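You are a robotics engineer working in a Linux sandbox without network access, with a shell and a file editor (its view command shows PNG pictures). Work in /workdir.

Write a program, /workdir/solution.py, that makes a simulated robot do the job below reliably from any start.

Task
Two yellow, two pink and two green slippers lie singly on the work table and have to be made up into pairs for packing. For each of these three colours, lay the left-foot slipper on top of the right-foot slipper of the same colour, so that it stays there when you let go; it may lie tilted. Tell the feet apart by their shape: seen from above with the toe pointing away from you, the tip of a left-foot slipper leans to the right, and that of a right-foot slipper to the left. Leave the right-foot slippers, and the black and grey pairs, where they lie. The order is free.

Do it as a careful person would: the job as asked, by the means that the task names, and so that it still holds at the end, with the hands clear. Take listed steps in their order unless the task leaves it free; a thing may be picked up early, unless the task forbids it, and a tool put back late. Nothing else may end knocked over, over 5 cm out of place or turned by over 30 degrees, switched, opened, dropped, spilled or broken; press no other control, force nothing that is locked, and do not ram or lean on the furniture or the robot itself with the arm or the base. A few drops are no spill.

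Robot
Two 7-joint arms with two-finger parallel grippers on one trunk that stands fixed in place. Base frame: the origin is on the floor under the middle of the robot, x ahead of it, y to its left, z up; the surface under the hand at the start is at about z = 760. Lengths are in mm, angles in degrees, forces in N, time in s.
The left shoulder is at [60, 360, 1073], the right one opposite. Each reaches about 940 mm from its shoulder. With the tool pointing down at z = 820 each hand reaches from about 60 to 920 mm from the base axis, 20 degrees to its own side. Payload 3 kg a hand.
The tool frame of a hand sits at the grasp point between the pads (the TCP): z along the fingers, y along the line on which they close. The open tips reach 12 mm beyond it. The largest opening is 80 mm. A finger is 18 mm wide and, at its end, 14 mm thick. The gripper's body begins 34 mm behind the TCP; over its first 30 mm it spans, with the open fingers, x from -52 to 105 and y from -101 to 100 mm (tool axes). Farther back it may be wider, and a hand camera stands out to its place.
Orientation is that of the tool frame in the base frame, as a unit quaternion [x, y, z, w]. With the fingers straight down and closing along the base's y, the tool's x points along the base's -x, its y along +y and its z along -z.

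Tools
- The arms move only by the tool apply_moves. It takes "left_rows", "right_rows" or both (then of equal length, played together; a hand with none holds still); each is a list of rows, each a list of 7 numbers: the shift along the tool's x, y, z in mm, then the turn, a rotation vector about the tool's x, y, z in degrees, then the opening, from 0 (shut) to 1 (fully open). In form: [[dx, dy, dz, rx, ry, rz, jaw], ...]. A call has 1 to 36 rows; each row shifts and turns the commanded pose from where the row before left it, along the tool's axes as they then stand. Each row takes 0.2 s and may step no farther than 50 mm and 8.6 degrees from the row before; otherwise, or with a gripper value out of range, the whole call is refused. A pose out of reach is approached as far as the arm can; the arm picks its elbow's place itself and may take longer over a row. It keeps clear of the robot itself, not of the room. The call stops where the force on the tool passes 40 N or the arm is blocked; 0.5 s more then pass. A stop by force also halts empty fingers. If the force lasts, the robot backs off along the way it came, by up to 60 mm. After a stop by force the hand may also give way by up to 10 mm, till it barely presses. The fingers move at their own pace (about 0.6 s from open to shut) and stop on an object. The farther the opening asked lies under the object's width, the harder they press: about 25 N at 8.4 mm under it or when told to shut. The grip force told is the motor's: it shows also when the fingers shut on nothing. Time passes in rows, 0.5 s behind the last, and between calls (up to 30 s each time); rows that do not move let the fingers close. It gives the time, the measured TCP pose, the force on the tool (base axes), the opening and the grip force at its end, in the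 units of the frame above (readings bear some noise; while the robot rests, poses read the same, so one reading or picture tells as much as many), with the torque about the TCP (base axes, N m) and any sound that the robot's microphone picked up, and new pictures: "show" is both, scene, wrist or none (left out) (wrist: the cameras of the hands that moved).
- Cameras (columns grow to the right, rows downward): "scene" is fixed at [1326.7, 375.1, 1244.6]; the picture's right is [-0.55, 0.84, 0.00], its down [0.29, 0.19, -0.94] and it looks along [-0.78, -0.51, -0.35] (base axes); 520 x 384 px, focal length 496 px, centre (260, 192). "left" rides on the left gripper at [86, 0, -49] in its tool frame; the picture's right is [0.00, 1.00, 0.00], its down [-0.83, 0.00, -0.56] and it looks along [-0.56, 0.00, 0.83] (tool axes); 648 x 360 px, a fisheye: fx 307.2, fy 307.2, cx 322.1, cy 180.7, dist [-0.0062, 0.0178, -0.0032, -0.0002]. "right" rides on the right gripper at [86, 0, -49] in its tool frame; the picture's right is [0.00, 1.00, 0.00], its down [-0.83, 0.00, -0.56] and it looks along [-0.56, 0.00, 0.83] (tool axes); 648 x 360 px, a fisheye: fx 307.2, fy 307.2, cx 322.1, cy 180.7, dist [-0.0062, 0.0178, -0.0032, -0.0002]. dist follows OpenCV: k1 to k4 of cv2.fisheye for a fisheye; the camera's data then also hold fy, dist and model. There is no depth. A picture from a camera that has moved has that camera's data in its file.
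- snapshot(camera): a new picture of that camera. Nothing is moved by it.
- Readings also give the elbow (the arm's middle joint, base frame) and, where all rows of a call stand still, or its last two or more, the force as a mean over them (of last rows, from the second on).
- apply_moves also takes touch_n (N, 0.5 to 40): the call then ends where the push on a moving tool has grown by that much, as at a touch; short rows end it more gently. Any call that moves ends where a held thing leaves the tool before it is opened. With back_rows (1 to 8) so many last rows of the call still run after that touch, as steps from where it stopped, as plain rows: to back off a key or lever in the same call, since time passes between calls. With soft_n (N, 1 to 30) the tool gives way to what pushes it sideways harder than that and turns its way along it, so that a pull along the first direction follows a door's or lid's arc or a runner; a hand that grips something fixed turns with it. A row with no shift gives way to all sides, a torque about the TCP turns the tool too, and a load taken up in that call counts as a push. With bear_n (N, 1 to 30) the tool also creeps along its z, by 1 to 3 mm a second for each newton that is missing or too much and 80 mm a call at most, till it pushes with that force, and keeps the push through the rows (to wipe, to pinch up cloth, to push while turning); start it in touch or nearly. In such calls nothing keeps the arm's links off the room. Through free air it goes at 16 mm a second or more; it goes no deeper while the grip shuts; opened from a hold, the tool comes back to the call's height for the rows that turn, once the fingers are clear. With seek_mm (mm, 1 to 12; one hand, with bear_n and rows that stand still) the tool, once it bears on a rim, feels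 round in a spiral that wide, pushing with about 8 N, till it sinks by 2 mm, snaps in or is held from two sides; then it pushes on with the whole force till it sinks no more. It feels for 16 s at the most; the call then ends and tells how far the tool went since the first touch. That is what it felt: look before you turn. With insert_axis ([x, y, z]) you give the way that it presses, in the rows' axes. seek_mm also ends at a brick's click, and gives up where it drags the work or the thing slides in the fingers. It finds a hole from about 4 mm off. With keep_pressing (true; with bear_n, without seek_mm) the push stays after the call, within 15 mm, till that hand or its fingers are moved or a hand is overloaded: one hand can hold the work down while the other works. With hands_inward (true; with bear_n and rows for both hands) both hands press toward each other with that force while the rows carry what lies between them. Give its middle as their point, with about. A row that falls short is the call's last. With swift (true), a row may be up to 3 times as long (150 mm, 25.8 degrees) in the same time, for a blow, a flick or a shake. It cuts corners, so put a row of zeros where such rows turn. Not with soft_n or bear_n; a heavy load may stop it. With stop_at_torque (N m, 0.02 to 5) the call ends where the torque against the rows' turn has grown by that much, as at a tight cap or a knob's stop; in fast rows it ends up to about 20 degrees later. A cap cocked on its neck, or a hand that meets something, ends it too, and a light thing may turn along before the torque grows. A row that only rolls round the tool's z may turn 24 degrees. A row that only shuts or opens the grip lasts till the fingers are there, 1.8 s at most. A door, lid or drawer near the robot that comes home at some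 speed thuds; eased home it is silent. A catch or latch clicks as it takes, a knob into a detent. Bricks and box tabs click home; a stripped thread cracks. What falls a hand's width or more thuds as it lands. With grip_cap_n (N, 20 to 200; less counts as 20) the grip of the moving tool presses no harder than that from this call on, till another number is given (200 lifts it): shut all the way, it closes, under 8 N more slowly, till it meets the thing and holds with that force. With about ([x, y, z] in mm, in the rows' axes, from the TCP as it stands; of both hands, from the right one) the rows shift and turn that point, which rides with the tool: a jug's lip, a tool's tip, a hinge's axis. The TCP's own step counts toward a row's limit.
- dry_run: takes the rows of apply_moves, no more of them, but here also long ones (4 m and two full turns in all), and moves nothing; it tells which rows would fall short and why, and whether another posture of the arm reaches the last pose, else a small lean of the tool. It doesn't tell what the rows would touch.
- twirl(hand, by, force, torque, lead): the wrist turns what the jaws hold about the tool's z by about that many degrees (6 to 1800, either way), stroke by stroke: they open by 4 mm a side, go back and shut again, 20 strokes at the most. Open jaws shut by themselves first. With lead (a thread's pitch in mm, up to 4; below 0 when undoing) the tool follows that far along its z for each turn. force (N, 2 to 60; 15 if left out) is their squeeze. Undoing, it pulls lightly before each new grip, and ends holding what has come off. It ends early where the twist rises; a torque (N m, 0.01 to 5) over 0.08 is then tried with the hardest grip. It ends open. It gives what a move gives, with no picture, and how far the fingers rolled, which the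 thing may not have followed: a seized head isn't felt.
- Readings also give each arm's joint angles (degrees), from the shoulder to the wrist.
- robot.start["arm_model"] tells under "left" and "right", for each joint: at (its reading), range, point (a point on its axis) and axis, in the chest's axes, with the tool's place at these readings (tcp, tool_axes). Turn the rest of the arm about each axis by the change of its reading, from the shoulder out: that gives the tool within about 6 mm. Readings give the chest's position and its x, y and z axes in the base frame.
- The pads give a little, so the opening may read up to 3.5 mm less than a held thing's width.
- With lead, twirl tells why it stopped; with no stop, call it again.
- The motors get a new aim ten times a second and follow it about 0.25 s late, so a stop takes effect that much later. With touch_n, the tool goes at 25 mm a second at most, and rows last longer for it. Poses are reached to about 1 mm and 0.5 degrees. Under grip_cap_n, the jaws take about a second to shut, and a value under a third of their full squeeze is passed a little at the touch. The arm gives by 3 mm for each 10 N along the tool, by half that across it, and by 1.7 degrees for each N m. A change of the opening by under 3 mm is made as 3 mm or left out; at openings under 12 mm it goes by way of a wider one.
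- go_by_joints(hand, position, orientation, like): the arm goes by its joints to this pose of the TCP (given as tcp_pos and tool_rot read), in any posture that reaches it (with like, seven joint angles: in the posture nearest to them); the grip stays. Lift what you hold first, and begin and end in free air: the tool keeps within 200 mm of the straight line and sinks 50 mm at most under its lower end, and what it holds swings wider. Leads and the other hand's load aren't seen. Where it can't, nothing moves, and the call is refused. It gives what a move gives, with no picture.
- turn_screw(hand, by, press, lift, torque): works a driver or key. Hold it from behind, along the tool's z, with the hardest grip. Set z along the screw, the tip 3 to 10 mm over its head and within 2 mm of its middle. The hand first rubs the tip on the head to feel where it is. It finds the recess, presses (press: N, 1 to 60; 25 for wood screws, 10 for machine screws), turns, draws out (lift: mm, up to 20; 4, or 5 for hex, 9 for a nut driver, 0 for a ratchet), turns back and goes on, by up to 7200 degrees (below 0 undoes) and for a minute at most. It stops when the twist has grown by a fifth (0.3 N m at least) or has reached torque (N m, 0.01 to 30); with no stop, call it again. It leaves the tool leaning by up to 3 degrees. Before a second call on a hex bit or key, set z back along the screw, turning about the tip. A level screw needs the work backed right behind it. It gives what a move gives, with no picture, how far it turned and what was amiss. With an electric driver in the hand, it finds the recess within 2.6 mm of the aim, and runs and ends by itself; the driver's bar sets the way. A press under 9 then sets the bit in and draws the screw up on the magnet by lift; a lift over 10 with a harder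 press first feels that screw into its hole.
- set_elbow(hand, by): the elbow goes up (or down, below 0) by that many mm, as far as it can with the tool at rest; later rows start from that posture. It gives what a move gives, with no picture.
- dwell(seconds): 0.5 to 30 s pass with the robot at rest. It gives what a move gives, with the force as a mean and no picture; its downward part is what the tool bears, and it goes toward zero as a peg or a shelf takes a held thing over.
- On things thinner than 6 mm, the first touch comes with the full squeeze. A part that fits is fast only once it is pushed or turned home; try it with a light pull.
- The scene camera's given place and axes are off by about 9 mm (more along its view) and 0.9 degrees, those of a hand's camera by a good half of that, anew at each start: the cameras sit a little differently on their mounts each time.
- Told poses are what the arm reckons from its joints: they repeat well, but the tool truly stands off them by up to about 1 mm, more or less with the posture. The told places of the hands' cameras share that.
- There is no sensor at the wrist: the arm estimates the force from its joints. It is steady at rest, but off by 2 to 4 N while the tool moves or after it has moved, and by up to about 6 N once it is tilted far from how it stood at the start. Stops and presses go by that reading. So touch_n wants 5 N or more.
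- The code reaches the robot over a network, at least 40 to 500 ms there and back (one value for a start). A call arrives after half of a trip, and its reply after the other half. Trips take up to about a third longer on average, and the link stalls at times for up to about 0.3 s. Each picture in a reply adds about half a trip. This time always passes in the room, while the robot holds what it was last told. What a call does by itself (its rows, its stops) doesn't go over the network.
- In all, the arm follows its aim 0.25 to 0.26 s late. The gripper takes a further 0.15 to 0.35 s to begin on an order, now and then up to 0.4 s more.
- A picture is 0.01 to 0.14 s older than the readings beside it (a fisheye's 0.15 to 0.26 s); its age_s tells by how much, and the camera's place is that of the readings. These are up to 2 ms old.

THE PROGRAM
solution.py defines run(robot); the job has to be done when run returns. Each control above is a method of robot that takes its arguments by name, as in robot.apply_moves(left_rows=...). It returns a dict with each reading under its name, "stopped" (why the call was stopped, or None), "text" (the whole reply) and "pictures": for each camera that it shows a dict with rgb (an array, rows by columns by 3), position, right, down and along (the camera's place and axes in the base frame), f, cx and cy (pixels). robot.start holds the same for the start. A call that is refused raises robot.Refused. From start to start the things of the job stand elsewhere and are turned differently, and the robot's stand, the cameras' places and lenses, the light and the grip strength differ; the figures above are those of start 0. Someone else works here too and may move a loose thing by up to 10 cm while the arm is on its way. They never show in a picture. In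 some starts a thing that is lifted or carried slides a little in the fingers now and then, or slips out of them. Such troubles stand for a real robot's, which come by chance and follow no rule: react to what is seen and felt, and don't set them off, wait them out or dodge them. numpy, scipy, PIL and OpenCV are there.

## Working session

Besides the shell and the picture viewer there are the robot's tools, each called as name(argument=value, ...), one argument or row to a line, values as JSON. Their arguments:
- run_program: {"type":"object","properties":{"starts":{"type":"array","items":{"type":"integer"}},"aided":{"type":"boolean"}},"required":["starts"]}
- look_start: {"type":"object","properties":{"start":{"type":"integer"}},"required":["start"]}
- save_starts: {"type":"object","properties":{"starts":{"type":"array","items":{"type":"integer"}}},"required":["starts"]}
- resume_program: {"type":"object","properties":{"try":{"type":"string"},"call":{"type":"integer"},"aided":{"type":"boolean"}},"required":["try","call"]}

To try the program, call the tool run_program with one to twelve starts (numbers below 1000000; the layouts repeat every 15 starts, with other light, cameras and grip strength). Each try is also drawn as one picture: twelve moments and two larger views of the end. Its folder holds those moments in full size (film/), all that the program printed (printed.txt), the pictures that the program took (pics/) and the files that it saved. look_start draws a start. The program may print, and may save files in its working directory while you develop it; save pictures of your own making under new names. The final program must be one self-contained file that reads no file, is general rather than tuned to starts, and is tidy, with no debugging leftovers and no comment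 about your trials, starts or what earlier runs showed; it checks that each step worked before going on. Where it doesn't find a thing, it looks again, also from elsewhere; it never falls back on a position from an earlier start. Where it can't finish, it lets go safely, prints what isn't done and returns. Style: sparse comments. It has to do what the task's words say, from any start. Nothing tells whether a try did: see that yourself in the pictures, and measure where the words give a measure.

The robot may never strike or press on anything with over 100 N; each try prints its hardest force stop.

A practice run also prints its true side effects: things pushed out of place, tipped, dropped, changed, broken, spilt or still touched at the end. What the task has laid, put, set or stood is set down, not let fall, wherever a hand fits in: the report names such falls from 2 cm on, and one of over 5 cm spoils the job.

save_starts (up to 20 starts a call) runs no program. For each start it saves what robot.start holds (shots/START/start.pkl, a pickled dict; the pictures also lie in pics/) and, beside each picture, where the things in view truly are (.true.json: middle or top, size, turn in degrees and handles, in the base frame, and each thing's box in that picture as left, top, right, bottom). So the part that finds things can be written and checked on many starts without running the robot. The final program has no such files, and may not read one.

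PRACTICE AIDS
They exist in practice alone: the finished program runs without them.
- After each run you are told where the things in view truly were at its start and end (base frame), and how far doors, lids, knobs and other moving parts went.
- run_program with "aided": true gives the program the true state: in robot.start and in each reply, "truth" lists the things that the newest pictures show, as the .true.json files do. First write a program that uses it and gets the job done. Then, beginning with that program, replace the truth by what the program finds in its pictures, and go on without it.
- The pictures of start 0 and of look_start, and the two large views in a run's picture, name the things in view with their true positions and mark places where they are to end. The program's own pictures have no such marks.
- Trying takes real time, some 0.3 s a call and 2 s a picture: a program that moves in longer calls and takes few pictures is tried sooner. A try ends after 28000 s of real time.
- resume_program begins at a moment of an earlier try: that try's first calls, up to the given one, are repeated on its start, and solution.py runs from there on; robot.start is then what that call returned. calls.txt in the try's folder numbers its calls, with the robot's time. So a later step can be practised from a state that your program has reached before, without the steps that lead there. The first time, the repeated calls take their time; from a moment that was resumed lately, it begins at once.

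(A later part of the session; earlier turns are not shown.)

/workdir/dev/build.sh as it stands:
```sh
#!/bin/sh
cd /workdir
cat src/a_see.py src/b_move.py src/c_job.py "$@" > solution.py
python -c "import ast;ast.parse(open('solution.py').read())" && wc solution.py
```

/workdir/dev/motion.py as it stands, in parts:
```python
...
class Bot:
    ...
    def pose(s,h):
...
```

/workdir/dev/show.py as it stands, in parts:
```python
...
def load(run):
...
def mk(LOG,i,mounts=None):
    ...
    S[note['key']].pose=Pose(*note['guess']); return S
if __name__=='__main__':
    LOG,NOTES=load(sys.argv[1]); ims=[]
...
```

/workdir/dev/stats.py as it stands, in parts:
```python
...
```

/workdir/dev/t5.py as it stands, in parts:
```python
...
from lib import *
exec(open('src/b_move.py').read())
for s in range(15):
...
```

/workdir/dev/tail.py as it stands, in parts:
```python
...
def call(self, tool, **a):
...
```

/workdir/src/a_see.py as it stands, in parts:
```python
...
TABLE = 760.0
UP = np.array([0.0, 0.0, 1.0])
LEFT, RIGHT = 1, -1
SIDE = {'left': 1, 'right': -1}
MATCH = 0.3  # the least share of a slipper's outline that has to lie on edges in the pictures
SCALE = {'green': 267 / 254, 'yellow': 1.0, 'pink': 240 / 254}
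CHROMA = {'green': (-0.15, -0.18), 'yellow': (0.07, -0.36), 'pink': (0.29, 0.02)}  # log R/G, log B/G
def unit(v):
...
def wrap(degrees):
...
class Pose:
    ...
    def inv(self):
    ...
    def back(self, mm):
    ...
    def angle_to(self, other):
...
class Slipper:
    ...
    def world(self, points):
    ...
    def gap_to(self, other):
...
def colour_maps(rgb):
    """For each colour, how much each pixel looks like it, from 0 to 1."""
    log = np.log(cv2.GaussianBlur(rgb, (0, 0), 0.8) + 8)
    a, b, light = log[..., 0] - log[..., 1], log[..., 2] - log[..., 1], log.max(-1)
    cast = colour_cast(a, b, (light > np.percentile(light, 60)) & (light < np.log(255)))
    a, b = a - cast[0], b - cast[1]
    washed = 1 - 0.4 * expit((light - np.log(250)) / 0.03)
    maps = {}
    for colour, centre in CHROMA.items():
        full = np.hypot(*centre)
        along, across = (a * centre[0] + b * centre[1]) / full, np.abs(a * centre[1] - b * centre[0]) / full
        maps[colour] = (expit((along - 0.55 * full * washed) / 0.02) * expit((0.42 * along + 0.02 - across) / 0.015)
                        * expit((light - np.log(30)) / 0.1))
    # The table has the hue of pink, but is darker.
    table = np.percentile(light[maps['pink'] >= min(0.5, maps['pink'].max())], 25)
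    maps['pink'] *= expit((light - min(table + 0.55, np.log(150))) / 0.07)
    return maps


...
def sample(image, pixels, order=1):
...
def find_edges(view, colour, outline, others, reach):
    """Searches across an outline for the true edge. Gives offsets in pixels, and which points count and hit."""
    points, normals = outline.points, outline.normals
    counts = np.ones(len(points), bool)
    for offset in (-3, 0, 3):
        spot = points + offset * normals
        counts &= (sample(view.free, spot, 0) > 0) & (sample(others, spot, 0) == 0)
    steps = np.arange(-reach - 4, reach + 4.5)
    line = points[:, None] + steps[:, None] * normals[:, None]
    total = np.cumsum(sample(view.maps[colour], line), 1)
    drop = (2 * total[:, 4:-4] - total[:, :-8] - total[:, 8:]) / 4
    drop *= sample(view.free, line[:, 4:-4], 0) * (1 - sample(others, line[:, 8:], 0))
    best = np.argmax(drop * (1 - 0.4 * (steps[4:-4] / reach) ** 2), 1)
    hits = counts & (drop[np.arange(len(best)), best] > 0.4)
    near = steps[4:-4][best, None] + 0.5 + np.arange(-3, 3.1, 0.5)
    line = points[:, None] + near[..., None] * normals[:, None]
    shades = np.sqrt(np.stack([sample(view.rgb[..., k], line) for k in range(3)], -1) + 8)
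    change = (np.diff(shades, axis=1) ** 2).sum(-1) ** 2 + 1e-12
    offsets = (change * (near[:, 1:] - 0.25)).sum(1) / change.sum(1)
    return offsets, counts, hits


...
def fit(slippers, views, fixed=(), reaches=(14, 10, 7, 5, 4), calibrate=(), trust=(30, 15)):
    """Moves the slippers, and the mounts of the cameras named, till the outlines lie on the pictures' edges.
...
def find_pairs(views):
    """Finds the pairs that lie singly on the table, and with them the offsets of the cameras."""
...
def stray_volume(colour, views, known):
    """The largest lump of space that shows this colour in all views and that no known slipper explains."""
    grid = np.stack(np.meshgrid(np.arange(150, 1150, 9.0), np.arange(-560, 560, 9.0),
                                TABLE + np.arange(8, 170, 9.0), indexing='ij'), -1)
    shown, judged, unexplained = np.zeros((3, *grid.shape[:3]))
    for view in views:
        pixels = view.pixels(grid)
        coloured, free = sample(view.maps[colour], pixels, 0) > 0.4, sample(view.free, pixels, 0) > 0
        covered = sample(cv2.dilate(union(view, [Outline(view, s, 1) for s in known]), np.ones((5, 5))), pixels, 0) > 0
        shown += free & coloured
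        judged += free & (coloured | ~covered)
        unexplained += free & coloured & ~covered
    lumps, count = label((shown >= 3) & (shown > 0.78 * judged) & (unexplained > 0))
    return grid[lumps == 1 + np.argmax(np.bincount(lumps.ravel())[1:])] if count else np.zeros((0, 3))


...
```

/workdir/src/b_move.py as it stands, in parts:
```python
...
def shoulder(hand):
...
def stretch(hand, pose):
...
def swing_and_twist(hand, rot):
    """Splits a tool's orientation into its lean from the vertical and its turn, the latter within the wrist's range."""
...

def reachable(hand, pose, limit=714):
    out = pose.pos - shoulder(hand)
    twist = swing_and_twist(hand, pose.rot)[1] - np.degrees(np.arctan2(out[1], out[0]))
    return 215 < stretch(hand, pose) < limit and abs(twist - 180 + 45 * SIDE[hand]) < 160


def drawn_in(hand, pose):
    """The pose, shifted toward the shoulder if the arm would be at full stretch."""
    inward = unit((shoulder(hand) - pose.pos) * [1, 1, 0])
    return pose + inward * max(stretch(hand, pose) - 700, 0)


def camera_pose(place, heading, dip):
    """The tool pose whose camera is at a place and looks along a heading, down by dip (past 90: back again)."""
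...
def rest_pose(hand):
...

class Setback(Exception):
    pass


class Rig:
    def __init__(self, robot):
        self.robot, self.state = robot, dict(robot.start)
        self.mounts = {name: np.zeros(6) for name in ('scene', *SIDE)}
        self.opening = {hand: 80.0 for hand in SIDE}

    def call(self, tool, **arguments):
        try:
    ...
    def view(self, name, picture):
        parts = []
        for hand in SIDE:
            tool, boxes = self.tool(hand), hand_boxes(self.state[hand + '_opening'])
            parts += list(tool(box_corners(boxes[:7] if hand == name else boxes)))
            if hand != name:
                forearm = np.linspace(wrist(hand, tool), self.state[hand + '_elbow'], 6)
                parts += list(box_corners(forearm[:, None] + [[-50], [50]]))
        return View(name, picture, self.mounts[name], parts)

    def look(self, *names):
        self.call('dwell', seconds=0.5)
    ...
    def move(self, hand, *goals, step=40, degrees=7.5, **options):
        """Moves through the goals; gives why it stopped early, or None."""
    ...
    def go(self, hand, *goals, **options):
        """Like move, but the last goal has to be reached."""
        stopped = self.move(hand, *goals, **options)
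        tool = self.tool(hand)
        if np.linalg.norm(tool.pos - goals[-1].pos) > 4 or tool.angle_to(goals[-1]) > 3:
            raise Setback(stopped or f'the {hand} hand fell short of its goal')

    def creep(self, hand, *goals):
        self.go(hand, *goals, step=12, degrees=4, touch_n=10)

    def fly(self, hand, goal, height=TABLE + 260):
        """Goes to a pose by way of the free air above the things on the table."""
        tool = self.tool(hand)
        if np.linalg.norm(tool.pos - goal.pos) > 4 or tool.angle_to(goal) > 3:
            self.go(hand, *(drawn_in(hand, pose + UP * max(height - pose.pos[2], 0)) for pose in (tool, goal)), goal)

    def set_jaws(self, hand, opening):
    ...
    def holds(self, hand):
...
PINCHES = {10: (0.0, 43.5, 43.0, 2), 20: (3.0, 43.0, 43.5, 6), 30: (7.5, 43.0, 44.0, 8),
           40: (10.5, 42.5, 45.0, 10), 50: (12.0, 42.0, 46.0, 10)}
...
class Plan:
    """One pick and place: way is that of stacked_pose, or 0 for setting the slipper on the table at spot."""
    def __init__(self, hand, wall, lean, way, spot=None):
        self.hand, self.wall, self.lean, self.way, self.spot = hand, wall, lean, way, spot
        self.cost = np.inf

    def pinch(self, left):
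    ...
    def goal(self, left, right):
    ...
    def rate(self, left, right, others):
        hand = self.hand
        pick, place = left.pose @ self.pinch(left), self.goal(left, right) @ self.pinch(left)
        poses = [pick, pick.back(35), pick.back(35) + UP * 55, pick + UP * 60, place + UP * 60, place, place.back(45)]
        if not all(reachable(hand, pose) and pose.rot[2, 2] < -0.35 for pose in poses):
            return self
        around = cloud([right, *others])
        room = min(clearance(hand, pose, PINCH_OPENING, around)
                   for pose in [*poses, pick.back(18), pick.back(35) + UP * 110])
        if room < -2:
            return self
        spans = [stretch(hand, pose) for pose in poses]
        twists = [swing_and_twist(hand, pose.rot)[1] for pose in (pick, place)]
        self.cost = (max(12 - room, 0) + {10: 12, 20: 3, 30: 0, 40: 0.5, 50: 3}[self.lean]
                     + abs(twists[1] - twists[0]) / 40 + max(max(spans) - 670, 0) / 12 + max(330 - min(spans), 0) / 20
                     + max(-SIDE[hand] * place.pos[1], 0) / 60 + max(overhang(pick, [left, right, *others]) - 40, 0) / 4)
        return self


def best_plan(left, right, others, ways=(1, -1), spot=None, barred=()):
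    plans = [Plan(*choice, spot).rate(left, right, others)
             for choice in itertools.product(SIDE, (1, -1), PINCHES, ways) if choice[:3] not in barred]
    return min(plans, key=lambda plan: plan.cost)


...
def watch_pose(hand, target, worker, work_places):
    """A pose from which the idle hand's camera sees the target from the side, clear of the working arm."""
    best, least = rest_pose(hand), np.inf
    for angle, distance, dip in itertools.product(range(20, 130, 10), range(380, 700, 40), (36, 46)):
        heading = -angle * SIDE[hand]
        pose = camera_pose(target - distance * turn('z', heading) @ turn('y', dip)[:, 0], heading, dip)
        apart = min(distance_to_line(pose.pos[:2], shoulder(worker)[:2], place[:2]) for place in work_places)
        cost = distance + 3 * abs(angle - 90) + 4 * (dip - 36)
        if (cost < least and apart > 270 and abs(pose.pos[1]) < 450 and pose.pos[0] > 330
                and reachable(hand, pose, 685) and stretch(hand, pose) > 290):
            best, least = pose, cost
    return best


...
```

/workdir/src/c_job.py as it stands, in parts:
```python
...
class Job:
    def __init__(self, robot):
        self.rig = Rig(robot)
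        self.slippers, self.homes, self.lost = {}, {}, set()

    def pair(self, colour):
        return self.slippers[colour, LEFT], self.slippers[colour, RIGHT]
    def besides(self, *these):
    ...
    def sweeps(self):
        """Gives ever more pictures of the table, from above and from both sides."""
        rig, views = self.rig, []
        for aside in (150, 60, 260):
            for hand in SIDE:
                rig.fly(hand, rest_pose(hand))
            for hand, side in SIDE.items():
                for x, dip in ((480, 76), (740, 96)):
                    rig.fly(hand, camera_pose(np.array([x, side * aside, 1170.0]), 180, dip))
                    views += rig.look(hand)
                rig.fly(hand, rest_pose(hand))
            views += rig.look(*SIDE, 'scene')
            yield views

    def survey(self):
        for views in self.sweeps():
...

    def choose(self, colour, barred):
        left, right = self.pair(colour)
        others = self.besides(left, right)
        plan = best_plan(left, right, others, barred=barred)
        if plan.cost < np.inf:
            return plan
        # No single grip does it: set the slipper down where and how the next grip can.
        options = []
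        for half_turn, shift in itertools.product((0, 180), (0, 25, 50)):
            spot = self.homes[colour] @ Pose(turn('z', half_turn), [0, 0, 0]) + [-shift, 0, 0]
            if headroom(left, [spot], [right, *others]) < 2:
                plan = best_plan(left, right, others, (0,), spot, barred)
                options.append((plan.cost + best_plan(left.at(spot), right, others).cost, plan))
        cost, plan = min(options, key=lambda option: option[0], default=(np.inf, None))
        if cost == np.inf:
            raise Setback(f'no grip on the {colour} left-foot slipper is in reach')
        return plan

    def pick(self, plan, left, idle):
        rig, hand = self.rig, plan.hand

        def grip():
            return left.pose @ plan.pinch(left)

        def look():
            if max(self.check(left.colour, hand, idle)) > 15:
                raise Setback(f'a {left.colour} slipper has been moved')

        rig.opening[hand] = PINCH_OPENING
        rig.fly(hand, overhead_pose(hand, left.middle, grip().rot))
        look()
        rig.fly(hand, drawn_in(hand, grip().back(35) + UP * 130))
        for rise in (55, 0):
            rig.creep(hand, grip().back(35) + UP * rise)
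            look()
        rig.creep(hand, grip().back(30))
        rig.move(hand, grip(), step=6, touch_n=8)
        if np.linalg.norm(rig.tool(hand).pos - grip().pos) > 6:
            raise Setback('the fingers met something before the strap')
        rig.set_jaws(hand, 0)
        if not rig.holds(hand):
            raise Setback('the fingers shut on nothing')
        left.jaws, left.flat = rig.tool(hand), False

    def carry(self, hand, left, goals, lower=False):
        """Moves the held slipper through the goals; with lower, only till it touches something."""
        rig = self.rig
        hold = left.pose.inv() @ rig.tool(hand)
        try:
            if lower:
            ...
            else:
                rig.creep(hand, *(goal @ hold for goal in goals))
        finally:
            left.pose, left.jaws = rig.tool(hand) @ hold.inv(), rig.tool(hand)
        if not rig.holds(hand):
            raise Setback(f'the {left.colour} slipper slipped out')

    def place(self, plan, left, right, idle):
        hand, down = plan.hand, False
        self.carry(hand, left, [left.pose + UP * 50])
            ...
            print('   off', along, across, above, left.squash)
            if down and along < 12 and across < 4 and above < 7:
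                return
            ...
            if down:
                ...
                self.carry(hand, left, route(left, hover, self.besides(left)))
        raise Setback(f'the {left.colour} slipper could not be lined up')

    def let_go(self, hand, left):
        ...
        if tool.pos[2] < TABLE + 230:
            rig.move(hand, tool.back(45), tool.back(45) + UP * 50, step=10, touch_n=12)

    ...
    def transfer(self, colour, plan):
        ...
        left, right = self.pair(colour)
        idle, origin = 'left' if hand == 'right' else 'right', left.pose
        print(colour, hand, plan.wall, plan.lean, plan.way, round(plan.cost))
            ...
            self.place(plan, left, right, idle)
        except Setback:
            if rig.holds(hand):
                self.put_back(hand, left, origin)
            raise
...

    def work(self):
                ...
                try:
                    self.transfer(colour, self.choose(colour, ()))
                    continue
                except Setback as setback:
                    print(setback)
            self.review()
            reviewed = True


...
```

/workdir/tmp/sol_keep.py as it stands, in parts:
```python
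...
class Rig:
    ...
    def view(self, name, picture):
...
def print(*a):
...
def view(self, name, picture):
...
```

```bash
cd /workdir && python - <<'EOF'
import re
p='src/b_move.py'; s=open(p).read()
s=s.replace('''def reachable(hand, pose, limit=714):
    out = pose.pos - shoulder(hand)
    twist = swing_and_twist(hand, pose.rot)[1] - np.degrees(np.arctan2(out[1], out[0]))
    return 215 < stretch(hand, pose) < limit and abs(twist - 180 + 45 * SIDE[hand]) < 160


def drawn_in(hand, pose):
    """The pose, shifted toward the shoulder if the arm would be at full stretch."""
    inward = unit((shoulder(hand) - pose.pos) * [1, 1, 0])
    return pose + inward * max(stretch(hand, pose) - 700, 0)
''','''def from_other_shoulder(hand, pose):
    return (pose.back(207).pos - shoulder(OTHER[hand])) * [1, 1, 0]


def reachable(hand, pose, limit=714):
    out = pose.pos - shoulder(hand)
    twist = swing_and_twist(hand, pose.rot)[1] - np.degrees(np.arctan2(out[1], out[0]))
    return (215 < stretch(hand, pose) < limit and abs(twist - 180 + 45 * SIDE[hand]) < 160
            and np.linalg.norm(from_other_shoulder(hand, pose)) > 232)


def eased(hand, pose):
    """The pose, shifted if the arm would be at full stretch or its wrist near the other shoulder."""
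    inward, away = unit((shoulder(hand) - pose.pos) * [1, 1, 0]), from_other_shoulder(hand, pose)
    return pose + inward * max(stretch(hand, pose) - 700, 0) + unit(away) * max(255 - np.linalg.norm(away), 0)
''')
s=s.replace('drawn_in(','eased(').replace("abs(pose.pos[1]) < 450 and","abs(pose.pos[1] - target[1]) < 450 and").replace("place.back(45)]","place.back(35)]")
open(p,'w').write(s)
p='src/a_see.py'; s=open(p).read()
s=s.replace("SIDE = {'left': 1, 'right': -1}\n","SIDE = {'left': 1, 'right': -1}\nOTHER = {'left': 'right', 'right': 'left'}\n")
open(p,'w').write(s)
p='src/c_job.py'; s=open(p).read()
s=s.replace('drawn_in(','eased(')
open(p,'w').write(s)
EOF
python dev/t5.py; python dev/stats.py runs/011_start*; grep -n " p[-+]1" runs/011_start3/said.txt | cut -c1-120
```

```text
 0 g: r w-1 a30 way+1 c0 d645/566 [ 749  253 1152] | y: l w+1 a30 way+1 c15 d492/505 [ 493 -421 1104] | p: r w-1 a30 way+1 c12 d499/342 [ 425  407 1126] |  1.1
 1 g: r w-1 a30 way+1 c0 d664/548 [ 774  307 1129] | y: r w+1 a30 way-1 c2 d415/297 [ 460  277 1198] | p: r w-1 a30 way+1 c1 d517/373 [ 420  442 1126] |  1.2
 2 g: r w-1 a30 way+1 c0 d549/434 [ 702  177 1129] | y: l w+1 a30 way-1 c4 d482/607 [ 407 -518 1127] | p: r w-1 a30 way+1 c3 d429/286 [ 367  355 1126] |  1.3
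 3 g: r w-1 a30 way-1 c1 d571/634 [ 765  153 1152] | y: r w+1 a30 way-1 c3 d320/283 [ 458  142 1198] | p: l w-1 a30 way+1 c11 d343/382 [ 389 -368 1173] |  0.7
 4 g: r w-1 a30 way-1 c0 d606/659 [ 760  251 1129] | y: l w+1 a30 way+1 c14 d424/431 [ 429 -383 1104] | p: r w-1 a30 way+1 c1 d524/381 [ 398  443 1126] |  0.6
 5 g: r w-1 a30 way+1 c0 d625/555 [ 737  214 1129] | y: r w+1 a40 way-1 c5 d388/344 [ 390  213 1174] | p: r w-1 a30 way+1 c0 d529/386 [ 439  425 1126] |  0.8
 6 g: r w-1 a30 way-1 c0 d537/589 [ 734   89 1129] | y: r w+1 a30 way-1 c21 d295/261 [ 416  124 1174] | p: l w-1 a30 way+1 c4 d338/379 [ 394 -374 1173] |  0.6
 7 [turn left -1 10 34] g: r w-1 a50 way-1 c6 d700/702 [ 765  374 1152] | y: l w+1 a30 way+1 c13 d413/433 [ 517 -329 1104] | p: r w-1 a30 way+1 c2 d542/398 [ 396  483 1126] |  0.5
 8 g: r w-1 a30 way+1 c10 d589/430 [ 726  167 1129] | y: l w+1 a10 way+1 c17 d496/513 [ 405 -477 1104] | p: r w-1 a30 way+1 c3 d423/279 [ 366  348 1126] |  0.7
 9 g: r w-1 a30 way+1 c0 d591/603 [ 716   95 1152] | y: l w+1 a20 way+1 c17 d580/587 [ 478 -534 1104] | p: l w-1 a30 way+1 c2 d382/417 [ 450 -386 1173] |  0.8
10 g: r w-1 a30 way+1 c0 d632/555 [ 779  268 1129] | y: r w+1 a30 way-1 c0 d384/344 [ 489  238 1198] | p: r w-1 a30 way+1 c0 d488/344 [ 411  409 1126] |  1.1
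11 g: r w-1 a30 way-1 c0 d563/670 [ 732   98 1152] | y: l w+1 a10 way+1 c18 d575/578 [ 449 -539 1104] | p: l w-1 a30 way+1 c2 d368/407 [ 425 -391 1173] |  0.9
12 g: r w-1 a30 way+1 c0 d672/556 [ 776  323 1129] | y: l w+1 a30 way+1 c3 d452/541 [ 503 -421 1127] | p: r w-1 a30 way+1 c1 d525/381 [ 420  452 1126] |  1.2
13 g: r w-1 a30 way+1 c0 d671/540 [ 750  235 1129] | y: l w+1 a30 way+1 c2 d476/452 [ 473 -400 1104] | p: r w-1 a30 way+1 c1 d565/421 [ 482  441 1126] |  1.2
14 g: r w-1 a50 way-1 c12 d627/702 [ 780  242 1129] | y: l w+1 a30 way+1 c15 d526/555 [ 558 -446 1104] | p: r w-1 a30 way+1 c2 d461/321 [ 438  366 1126] |  1.0
011_start14 g+0.81/0.87 n142 e2 g-0.77/0.83 n166 e2 y+0.89/0.92 n134 e2 y-0.85/0.91 n155 e1 p+0.57/0.85 n166 e2 p-0.49/0.60 n147 e3
     [-16.9 4.4 101.4] [179. 19.1 0.5] | [-28.6 6.1 94.7] [ 1.5 -19.2 -2.4] | [-25.4 1.5 88.1] [ -1.1 -19.2 1.9]
011_start2 g+0.74/0.79 n200 e4 g-0.79/0.86 n139 e2 y+0.76/0.90 n164 e4 y-0.83/0.92 n171 e1 p-0.45/0.58 n134 e3 p+0.49/0.75 n155 e4
     [-27.5 5.2 97.8] [ -0.8 -19.5 0.3] | [-24.8 6.3 87.2] [ -1. -19.4 -2.4]
011_start3 g+0.58/0.78 n138 e4 g-0.74/0.77 n151 e2 y+0.69/0.81 n138 e3 y-0.80/0.82 n73 e1 p+0.65/0.79 n137 e9 p-0.47/0.71 n127 e2
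     [-16. 1.5 102.9] [179.7 19.8 -1.6] | [-16.3 -0. 98.5] [-179.7 19.6 -1.8] | [-26.3 9.8 88.8] [ -2.2 -19.8 -0.5]
011_start4 g+0.76/0.84 n203 e2 g-0.84/0.85 n176 e1 y+0.85/0.91 n127 e4 y-0.90/0.91 n150 e2 p+0.63/0.85 n153 e1 p-0.53/0.65 n135 e3
     [-13.8 1.2 103.3] [179.6 20.5 -1.7] | [-29.1 8.1 93.4] [ 0.9 -19.3 -3.3] | [-24.5 4.4 87.6] [ -1.1 -19.2 -0.8]
011_start7 g+0.78/0.89 n172 e2 g-0.71/0.84 n197 e3 y+0.87/0.91 n140 e3 y-0.84/0.92 n171 e1 p+0.65/0.89 n132 e2 p-0.54/0.70 n136 e2
     [ -3.7 -184.2 31.3] [167.7 0. -0.1] | [-15.2 -0. 102.5] [179.3 19.9 -1.6] | [-27.9 6.7 94.2] [ 0.6 -19.2 -1.9] | [-25.4 4.3 87.9] [ -0.6 -19.2 -2.4]
011_start9 g+0.76/0.82 n181 e3 g-0.80/0.84 n169 e2 y+0.85/0.90 n142 e2 y-0.84/0.88 n135 e2 p+0.71/0.71 n631 e1 p-0.66/0.66 n579 e2
     [-27.6 5.9 98.2] [ -1.4 -18.4 0. ]
60:   t 206 v61 p+1 share 0.86 seen 254 moved 1.4 err [ 1.  -3.2  0.4] yaw -0.3 tilt 0.0/0.0
61:   t 206 v61 p-1 share 0.71 seen 297 moved 1.2 err [ 0.3 -2.   0.8] yaw -0.1 tilt 0.0/0.0
62:   t 213 v63 p+1 share 0.82 seen 210 moved 0.9 err [ 1.1 -3.6  0.2] yaw -0.6 tilt 0.0/0.0
63:   t 213 v63 p-1 share 0.63 seen 232 moved 3.2 err [ 0.1 -1.   0.7] yaw -1.1 tilt 0.0/0.0
64:   t 219 v65 p+1 share 0.71 seen 179 moved 0.6 err [ 1.  -3.9 -0.1] yaw -0.5 tilt 0.0/0.0
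65:   t 219 v65 p-1 share 0.66 seen 232 moved 0.5 err [-0.4 -0.9  0.6] yaw -1.1 tilt 0.0/0.0
66:   t 229 v67 p+1 share 0.80 seen 219 moved 11.4 err [ 1.6 -5.   1. ] yaw 1.4 tilt 0.3/1.0
67:   t 229 v67 p-1 share 0.74 seen 326 moved 0.9 err [ 0.2 -1.   0.8] yaw -0.9 tilt 0.1/0.0
69:   t 240 v70 p+1 share 0.72 seen 161 moved 7.4 err [ 1.2 -4.5 -1. ] yaw 1.0 tilt 21.6/20.0
70:   t 240 v70 p-1 share 0.77 seen 150 moved 2.7 err [0.4 0.  0.1] yaw -0.1 tilt 0.0/0.0
73:   t 245 v73 p+1 share 0.65 seen 137 moved 15.3 err [-0.2 -9.2  2.7] yaw 3.8 tilt 17.8/19.0
74:   t 245 v73 p-1 share 0.77 seen 127 moved 0.3 err [ 0.5 -1.   0.1] yaw 0.1 tilt 0.0/0.0
76:   t 257 v76 p+1 share 0.77 seen 241 moved 20.0 err [ 0.1 -3.7  1.2] yaw 0.9 tilt 19.8/20.0
77:   t 257 v76 p-1 share 0.72 seen 160 moved 3.0 err [ 1.3 -1.7  0.2] yaw 1.1 tilt 0.0/0.0
83:   t 291 v79 p-1 share 0.47 seen 427 moved 3.0 err [ 0.5 -2.   0. ] yaw -0.1 tilt 0.0/0.0
84:   t 291 v79 p+1 share 0.83 seen 337 moved 4.2 err [-0.1 -1.6  0.2] yaw 1.2 tilt 19.6/20.0
```

```bash
cd /workdir && python dev/show.py runs/011_start3 73 73m 74 74m 75 75m
```

```text
{'left': array([-9.49, -5.26, -5.51,  0.49,  0.54,  0.27]), 'right': array([-0.78, -0.88,  6.38,  0.07, -0.23,  0.25]), 'scene': array([ -0.89,   9.34, -20.52,  -0.43,   0.13,  -0.41])}
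```

View /workdir/tmp/a.png

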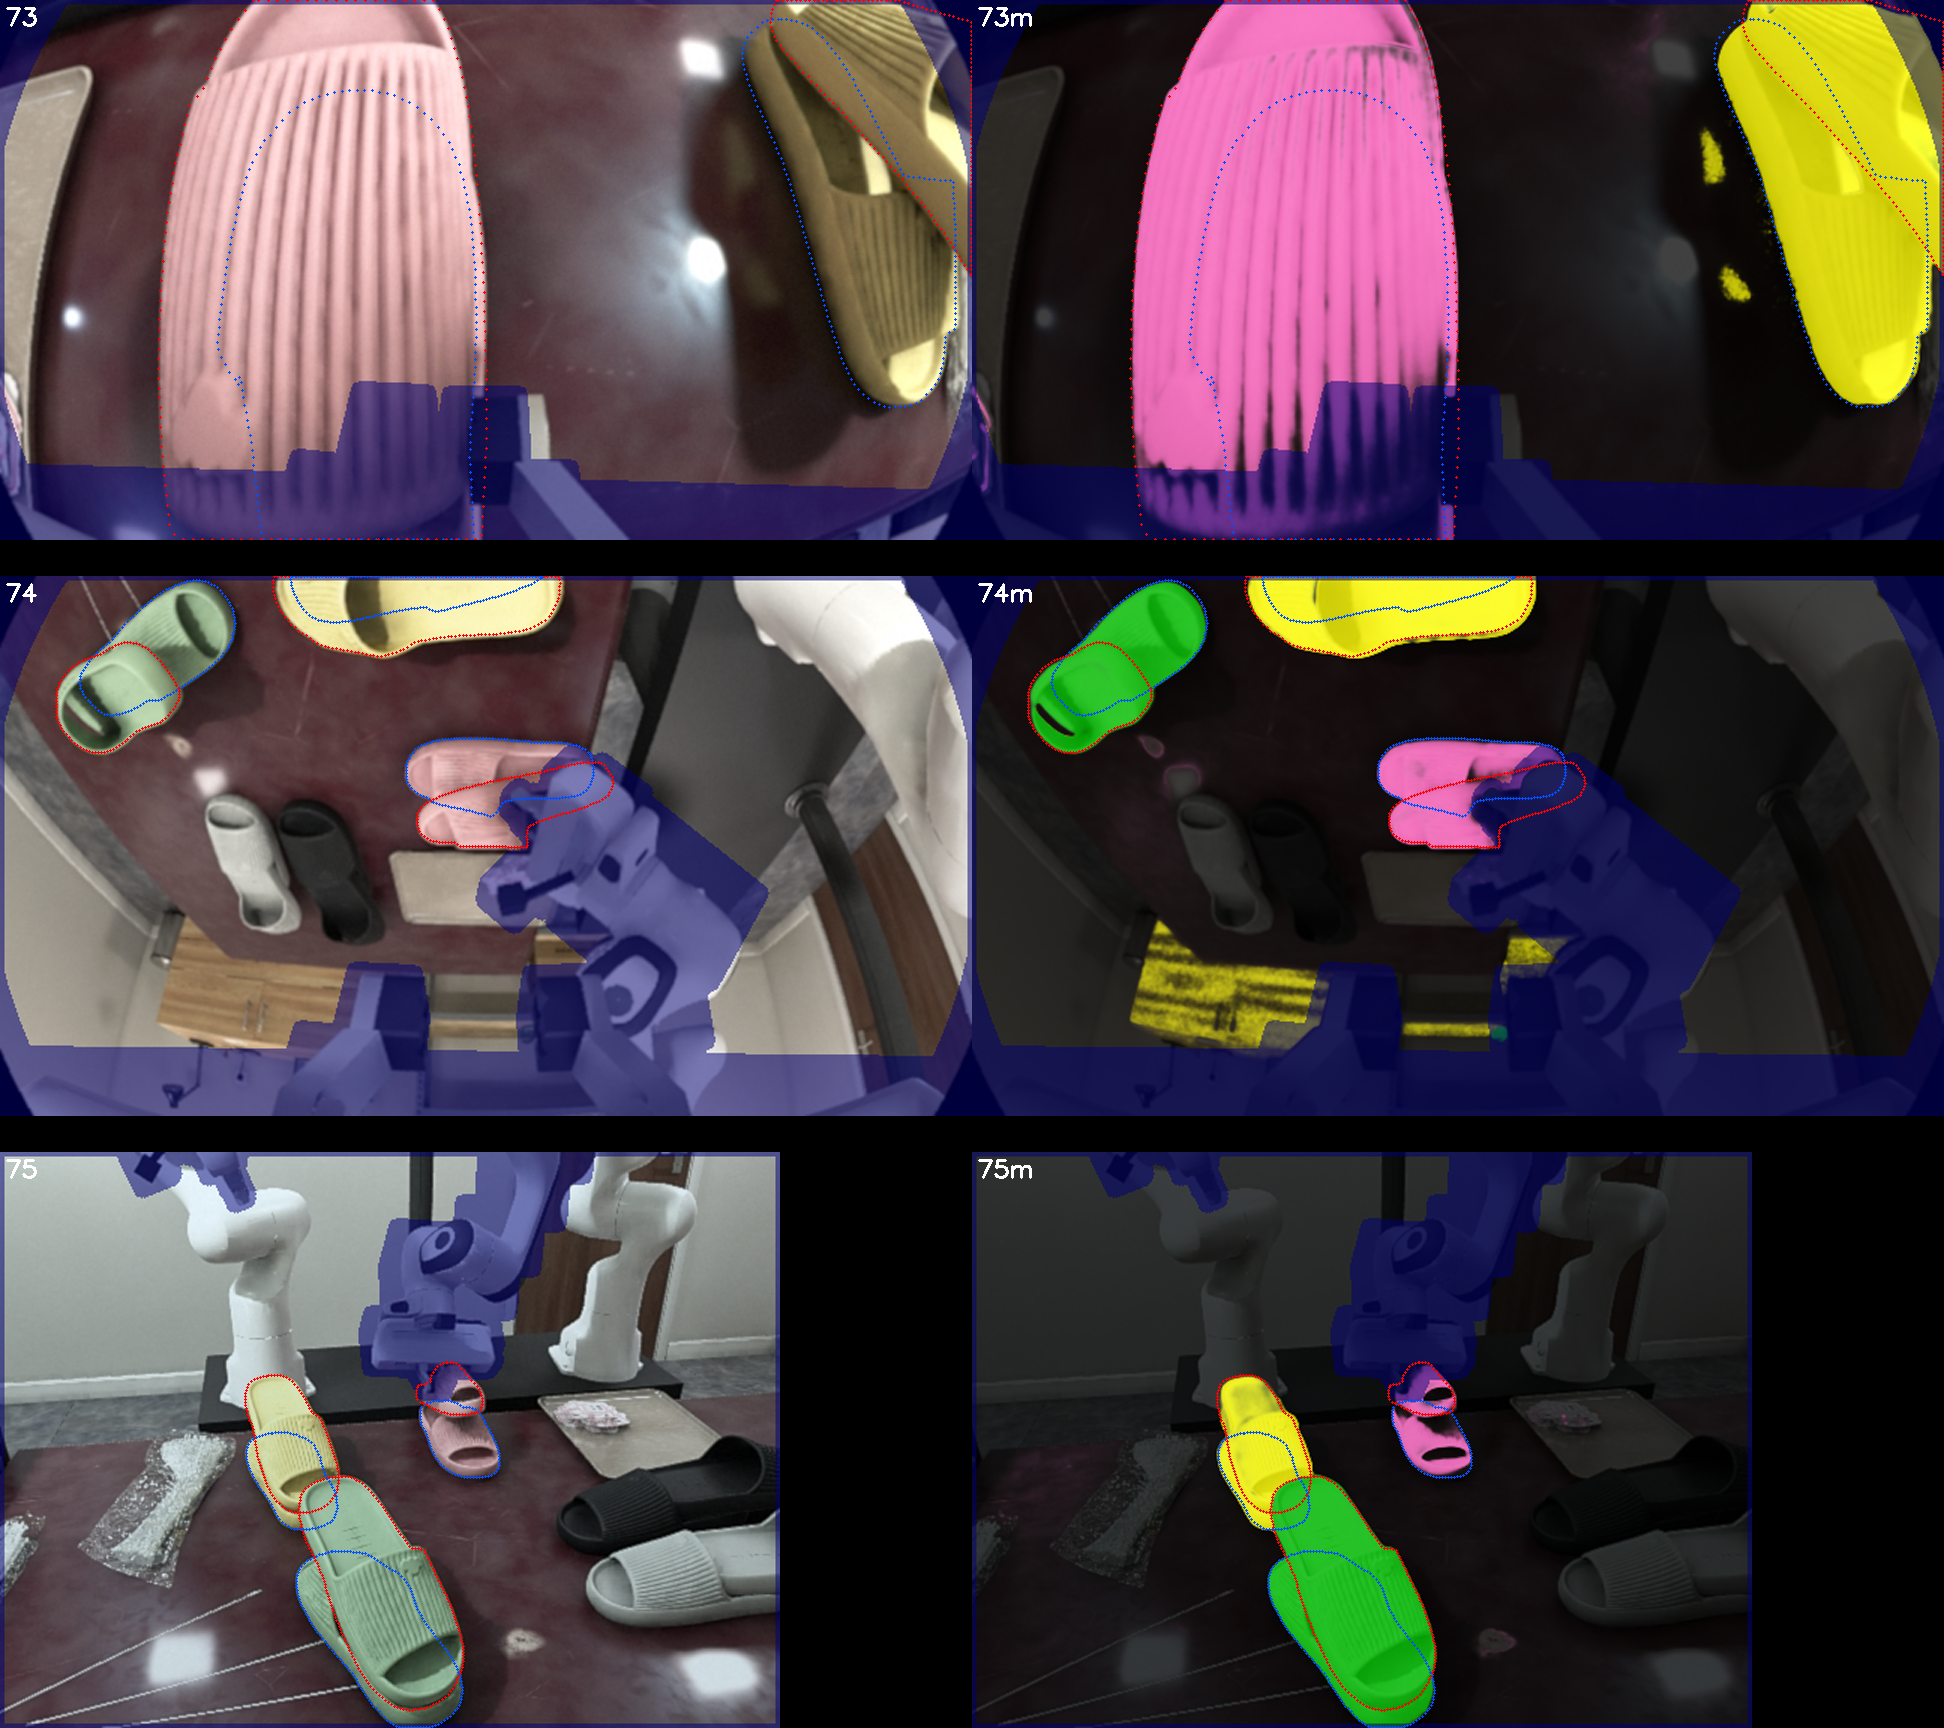

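```bash
cd /workdir && cat > dev/t9.py <<'EOF'
import sys; sys.path.insert(0,'dev')
from show import *
import a_see, multiprocessing as mp
src=open('src/a_see.py').read()
VAR={
 'base':[],
 'soft':[("expit((light - min(table + 0.55, np.log(150))) / 0.07)","expit((light - min(table + 0.5, np.log(150))) / 0.18)"),("best] > 0.4)","best] > 0.22)")],
 'low':[("table + 0.55","table + 0.4"),("/ 0.07)","/ 0.12)"),("best] > 0.4)","best] > 0.25)")],
 'soft2':[("expit((light - min(table + 0.55, np.log(150))) / 0.07)","expit((light - min(table + 0.4, np.log(150))) / 0.25)"),("best] > 0.4)","best] > 0.15)")],
}
def job(a):
    name,run=a; s=src
    for o,n in VAR[name]:
        assert o in s,o; s=s.replace(o,n)
    G={}; exec(s,G)
    LOG,NOTES=load(run); out=[]; last={x['name']:x['mount'] for x in LOG}; cache={}
    rng=np.random.default_rng(0)
    for n in NOTES:
        if n['key'][0]!='pink': continue
        for i in n['views']:
            if i not in cache: e=LOG[i]; cache[i]=G['View'](e['name'],e['picture'],last[e['name']],e['parts'])
        V=[cache[i] for i in n['views']]
        S={k:G['Slipper'](k[0],k[1],G['Pose'](r,p),f) for k,(r,p,f) in n['all'].items()}
        for k,(r,p,q) in n.get('jaws',{}).items(): S[k].jaws=G['Pose'](r,p); S[k].squash=q
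        g=S[n['key']]; oth=[x for x in S.values() if x is not g]
        t=LOG[n['views'][-1]]['truth']['pink %s-foot slipper'%('left' if g.foot==1 else 'right')]
        import copy
        bad=copy.copy(g); ang=rng.uniform(0,6.28); bad.pose=g.pose+np.array([np.cos(ang),np.sin(ang),0])*70
        (sb,),(nb,)=G['fit']([bad],V,oth,(16,12,9,6,4,4),trust=(8,6))
        (sh,),(seen,)=G['fit']([g],V,oth,(16,12,9,6,4,4),trust=(8,6))
        out.append((g.foot,sh,np.linalg.norm(g.world([0,0,38])-t['centre']),sb if bad.gap_to(g)>15 else np.nan))
    return name,out
if __name__=='__main__':
    runs=['runs/011_start%d'%k for k in (2,3,4,7,14)]+['runs/010_start0']*0
    names=sys.argv[1:] or list(VAR)
    R={}
    for n,o in mp.Pool(2).map(job,[(n,r) for n in names for r in runs]): R.setdefault(n,[]).extend(o)
    for n,o in R.items():
        o=np.array(o)
        for f in (1,-1):
            x=o[o[:,0]==f]; print(n,f,'share',np.percentile(x[:,1],[0,10,50]),'err',np.percentile(x[:,2],[50,90,100]),'bad',np.nanpercentile(x[:,3],[50,90,100]))
EOF
time python dev/t9.py
```

```text
base 1 share [0.49 0.64 0.83] err [1.65 4.   9.57] bad [0.05 0.17 0.25]
base -1 share [0.45 0.53 0.63] err [1.93 2.45 3.19] bad [0.07 0.14 0.19]
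soft 1 share [0.5  0.73 0.87] err [1.55 3.94 9.52] bad [0.05 0.16 0.23]
soft -1 share [0.55 0.6  0.75] err [1.73 2.38 2.79] bad [0.08 0.17 0.23]
low 1 share [0.57 0.73 0.87] err [1.5  3.97 9.47] bad [0.04 0.18 0.25]
low -1 share [0.57 0.61 0.76] err [1.8  2.35 2.75] bad [0.08 0.17 0.24]
soft2 1 share [0.66 0.78 0.87] err [1.51 3.88 9.53] bad [0.06 0.17 0.23]
soft2 -1 share [0.6  0.67 0.86] err [1.68 2.35 2.7 ] bad [0.09 0.16 0.23]
real	0m47.474s
user	1m29.719s
sys	0m1.200s
```

```bash
cd /workdir && python - <<'EOF'
p='src/a_see.py'; s=open(p).read()
s=s.replace("expit((light - min(table + 0.55, np.log(150))) / 0.07)","expit((light - min(table + 0.45, np.log(150))) / 0.22)").replace("best] > 0.4)","best] > 0.16)")
s=s.replace("sample(view.maps[colour], pixels, 0) > 0.4,","sample(view.maps[colour], pixels, 0) > 0.5,")
open(p,'w').write(s)
EOF
cat > dev/t10.py <<'EOF'
import sys; sys.path.insert(0,'dev')
from show import *
import multiprocessing as mp
def job(run):
    LOG,NOTES=load(run)
    M={k:np.zeros(6) for k in ('left','right','scene')}
    V=[mk(LOG,i,M) for i in range(7)]
    t0=time.time(); S=find_pairs(V); out=run[5:]+' %.0fs '%(time.time()-t0)
    sh=fit(list(S.values()),[v for v in V if v.name!='scene'],reaches=(4,))[0]
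    for (k,s),q in zip(S.items(),sh):
        t=LOG[6]['truth']['%s %s-foot slipper'%(k[0],'left' if k[1]==1 else 'right')]
        out+=' %s%+d %.2f e%.1f y%.1f'%(k[0][0],k[1],q,np.linalg.norm(s.world([0,0,38])-t['centre']),wrap(s.heading-t['yaw']-90))
    return out
if __name__=='__main__':
    for o in mp.Pool(2).map(job,sys.argv[1:]): print(o)
EOF
python dev/t10.py runs/010_start* runs/011_start*
```

```text
010_start0 8s  g+1 0.83 e1.8 y0.0 g-1 0.80 e1.0 y-0.5 y+1 0.84 e1.4 y-0.1 y-1 0.84 e2.2 y-0.4 p-1 0.85 e1.9 y0.1 p+1 0.77 e1.7 y0.1
010_start1 9s  g+1 0.91 e0.7 y0.8 g-1 0.89 e1.1 y0.2 y+1 0.87 e0.7 y0.7 y-1 0.83 e1.2 y-0.3 p+1 0.84 e1.0 y0.9 p-1 0.91 e1.1 y0.3
011_start14 7s  g-1 0.87 e1.6 y-0.3 g+1 0.86 e0.6 y-0.0 y-1 0.88 e0.6 y-0.5 y+1 0.87 e0.8 y-0.3 p+1 0.85 e0.6 y0.0 p-1 0.87 e1.0 y-0.4
011_start2 6s  g-1 0.80 e2.1 y0.0 g+1 0.82 e1.7 y0.4 y-1 0.86 e0.7 y-0.5 y+1 0.88 e1.5 y0.5 p-1 0.81 e2.0 y-0.0 p+1 0.79 e1.9 y0.4
011_start3 6s  g-1 0.83 e0.7 y-0.7 g+1 0.85 e0.8 y-0.2 y+1 0.83 e0.3 y-0.2 y-1 0.83 e0.8 y0.2 p+1 0.80 e2.2 y-0.3 p-1 0.75 e1.1 y-0.2
011_start4 6s  g-1 0.90 e0.9 y-0.6 g+1 0.89 e0.5 y0.2 y+1 0.88 e0.9 y0.0 y-1 0.90 e1.4 y-0.3 p-1 0.91 e1.6 y-0.4 p+1 0.86 e1.5 y0.1
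011_start7 5s  g-1 0.82 e1.4 y-0.0 g+1 0.85 e1.7 y-0.1 y+1 0.78 e0.3 y0.1 y-1 0.81 e0.9 y-0.3 p+1 0.77 e0.7 y0.3 p-1 0.85 e1.4 y-0.2
011_start9 6s  g+1 0.86 e0.6 y0.6 g-1 0.86 e0.8 y-0.1 y-1 0.84 e1.5 y-0.1 y+1 0.87 e0.3 y0.4 p+1 0.86 e1.0 y0.6 p-1 0.88 e1.3 y0.0
```

```bash
cd /workdir && python - <<'EOF'
p='src/a_see.py'; s=open(p).read()
s=s.replace("MATCH = 0.3 ","MATCH = 0.4 ")
open(p,'w').write(s)

p='src/b_move.py'; s=open(p).read()
s=s.replace('''class Setback(Exception):
    pass
''','''class Setback(Exception):
    pass


class Blocked(Setback):
    pass


class OutOfReach(Blocked):
    pass
''')
s=s.replace('''        stopped = self.move(hand, *goals, **options)
        tool = self.tool(hand)
        if np.linalg.norm(tool.pos - goals[-1].pos) > 4 or tool.angle_to(goals[-1]) > 3:
            raise Setback(stopped or f'the {hand} hand fell short of its goal')
''','''        stopped = self.move(hand, *goals, **options)
        if not self.is_at(hand, goals[-1]):
            raise Blocked(stopped) if stopped else OutOfReach(f'the {hand} hand fell short of its goal')

    def is_at(self, hand, pose):
        tool = self.tool(hand)
        return np.linalg.norm(tool.pos - pose.pos) < 4 and tool.angle_to(pose) < 3
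''')
s=s.replace('''    def fly(self, hand, goal, height=TABLE + 260):
        """Goes to a pose by way of the free air above the things on the table."""
        tool = self.tool(hand)
        if np.linalg.norm(tool.pos - goal.pos) > 4 or tool.angle_to(goal) > 3:
            self.go(hand, *(eased(hand, pose + UP * max(height - pose.pos[2], 0)) for pose in (tool, goal)), goal)
''','''    def fly(self, hand, goal):
        """Goes to a pose by way of the free air above the things on the table."""
        def raised(pose, height):
            return eased(hand, pose + UP * max(TABLE + height - pose.pos[2], 0))

        if self.is_at(hand, goal):
            return
        try:
            self.go(hand, raised(self.tool(hand), 260), raised(goal, 260), goal)
        except OutOfReach:
            self.move(hand, raised(self.tool(hand), 340))
            if self.tool(hand).pos[2] < TABLE + 300:
                raise
            above = raised(goal, 340)
            self.call('go_by_joints', hand=hand, position=above.pos.tolist(),
                      orientation=Rotation.from_matrix(above.rot).as_quat().tolist(),
                      like=list(self.robot.start[hand + '_joint angles']))
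            self.go(hand, goal)

    def park(self):
        for hand in sorted(SIDE, key=lambda hand: self.tool(hand).pos[1] * SIDE[hand]):
            self.fly(hand, rest_pose(hand))
''')
s=s.replace('''        self.hand, self.wall, self.lean, self.way, self.spot = hand, wall, lean, way, spot
        self.cost = np.inf
''','''        self.hand, self.wall, self.lean, self.way = self.choice = hand, wall, lean, way
        self.spot, self.cost = spot, np.inf
''')
s=s.replace('''def best_plan(left, right, others, ways=(1, -1), spot=None, barred=()):
    plans = [Plan(*choice, spot).rate(left, right, others)
             for choice in itertools.product(SIDE, (1, -1), PINCHES, ways) if choice[:3] not in barred]
    return min(plans, key=lambda plan: plan.cost)
''','''def best_plan(left, right, others, ways=(1, -1), spot=None, failed=()):
    plans = [Plan(*choice, spot).rate(left, right, others) for choice in itertools.product(SIDE, (1, -1), PINCHES, ways)]
    for plan in plans:
        plan.cost += sum(15 * (plan.choice == choice) + 5 * (plan.choice[:2] == choice[:2]) for choice in failed)
    return min(plans, key=lambda plan: plan.cost)
''')
open(p,'w').write(s)

p='src/c_job.py'; s=open(p).read()
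s=s.replace('''        self.slippers, self.homes, self.lost = {}, {}, set()
''','''        self.slippers, self.homes, self.lost = {}, {}, set()
        self.failed = {colour: [] for colour in SCALE}
''')
s=s.replace('''            for hand in SIDE:
                rig.fly(hand, rest_pose(hand))
            for hand, side in SIDE.items():
                for x, dip in ((480, 76), (740, 96)):
                    rig.fly(hand, camera_pose(np.array([x, side * aside, 1170.0]), 180, dip))
                    views += rig.look(hand)
                rig.fly(hand, rest_pose(hand))
            views += rig.look(*SIDE, 'scene')
''','''            for hand, side in SIDE.items():
                rig.park()
                for x, dip in ((480, 76), (740, 96)):
                    with contextlib.suppress(Setback):
                        rig.fly(hand, camera_pose(np.array([x, side * aside, 1170.0]), 180, dip))
                        views += rig.look(hand)
            rig.park()
            views += rig.look(*SIDE, 'scene')
''')
s=s.replace('''    def choose(self, colour, barred):
        left, right = self.pair(colour)
        others = self.besides(left, right)
        plan = best_plan(left, right, others, barred=barred)
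''','''    def choose(self, colour):
        left, right = self.pair(colour)
        others, failed = self.besides(left, right), self.failed[colour]
        plan = best_plan(left, right, others, failed=failed)
''').replace("(0,), spot, barred)","(0,), spot, failed)")
s=s.replace("raise Setback('the fingers met something before the strap')","raise Blocked('the fingers met something before the strap')")
s=s.replace("raise Setback('the fingers shut on nothing')","raise Blocked('the fingers shut on nothing')")
s=s.replace("across < 4 and above < 7","across < 5 and above < 10")
s=s.replace("raise Setback(f'the {left.colour} slipper could not be lined up')","raise Blocked(f'the {left.colour} slipper could not be lined up')")
s=s.replace("rig.move(hand, tool.back(45), tool.back(45) + UP * 50, step=10, touch_n=12)","rig.move(hand, tool.back(36), eased(hand, tool.back(45) + UP * 50), step=10, touch_n=12)")
s=s.replace("idle, origin = 'left' if hand == 'right' else 'right', left.pose","idle, origin = OTHER[hand], left.pose")
s=s.replace('''        except Setback:
            if rig.holds(hand):
''','''        except Setback as setback:
            if isinstance(setback, Blocked):
                self.failed[colour].append(plan.choice)
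            if rig.holds(hand):
''')
s=s.replace("self.transfer(colour, self.choose(colour, ()))","self.transfer(colour, self.choose(colour))")
s=s.replace('''            else:
                rig.creep(hand, *(goal @ hold for goal in goals))
        finally:
            left.pose, left.jaws = rig.tool(hand) @ hold.inv(), rig.tool(hand)
        if not rig.holds(hand):
            raise Setback(f'the {left.colour} slipper slipped out')
''','''            else:
                rig.creep(hand, *(goal @ hold for goal in goals))
        finally:
            left.pose, left.jaws = rig.tool(hand) @ hold.inv(), rig.tool(hand)
            if not rig.holds(hand):
                raise Setback(f'the {left.colour} slipper slipped out')
''')
open(p,'w').write(s)
EOF
cat > dev/exp_aside.py <<'EOF'

_stacked = stacked_pose
def stacked_pose(left, right, way):
    return _stacked(left, right, way, behind=12, aside={'green': 14, 'yellow': -14, 'pink': 10}[left.colour])
EOF
dev/build.sh dev/tail.py dev/exp_aside.py
```

```text
 1136  6062 50437 solution.py
```

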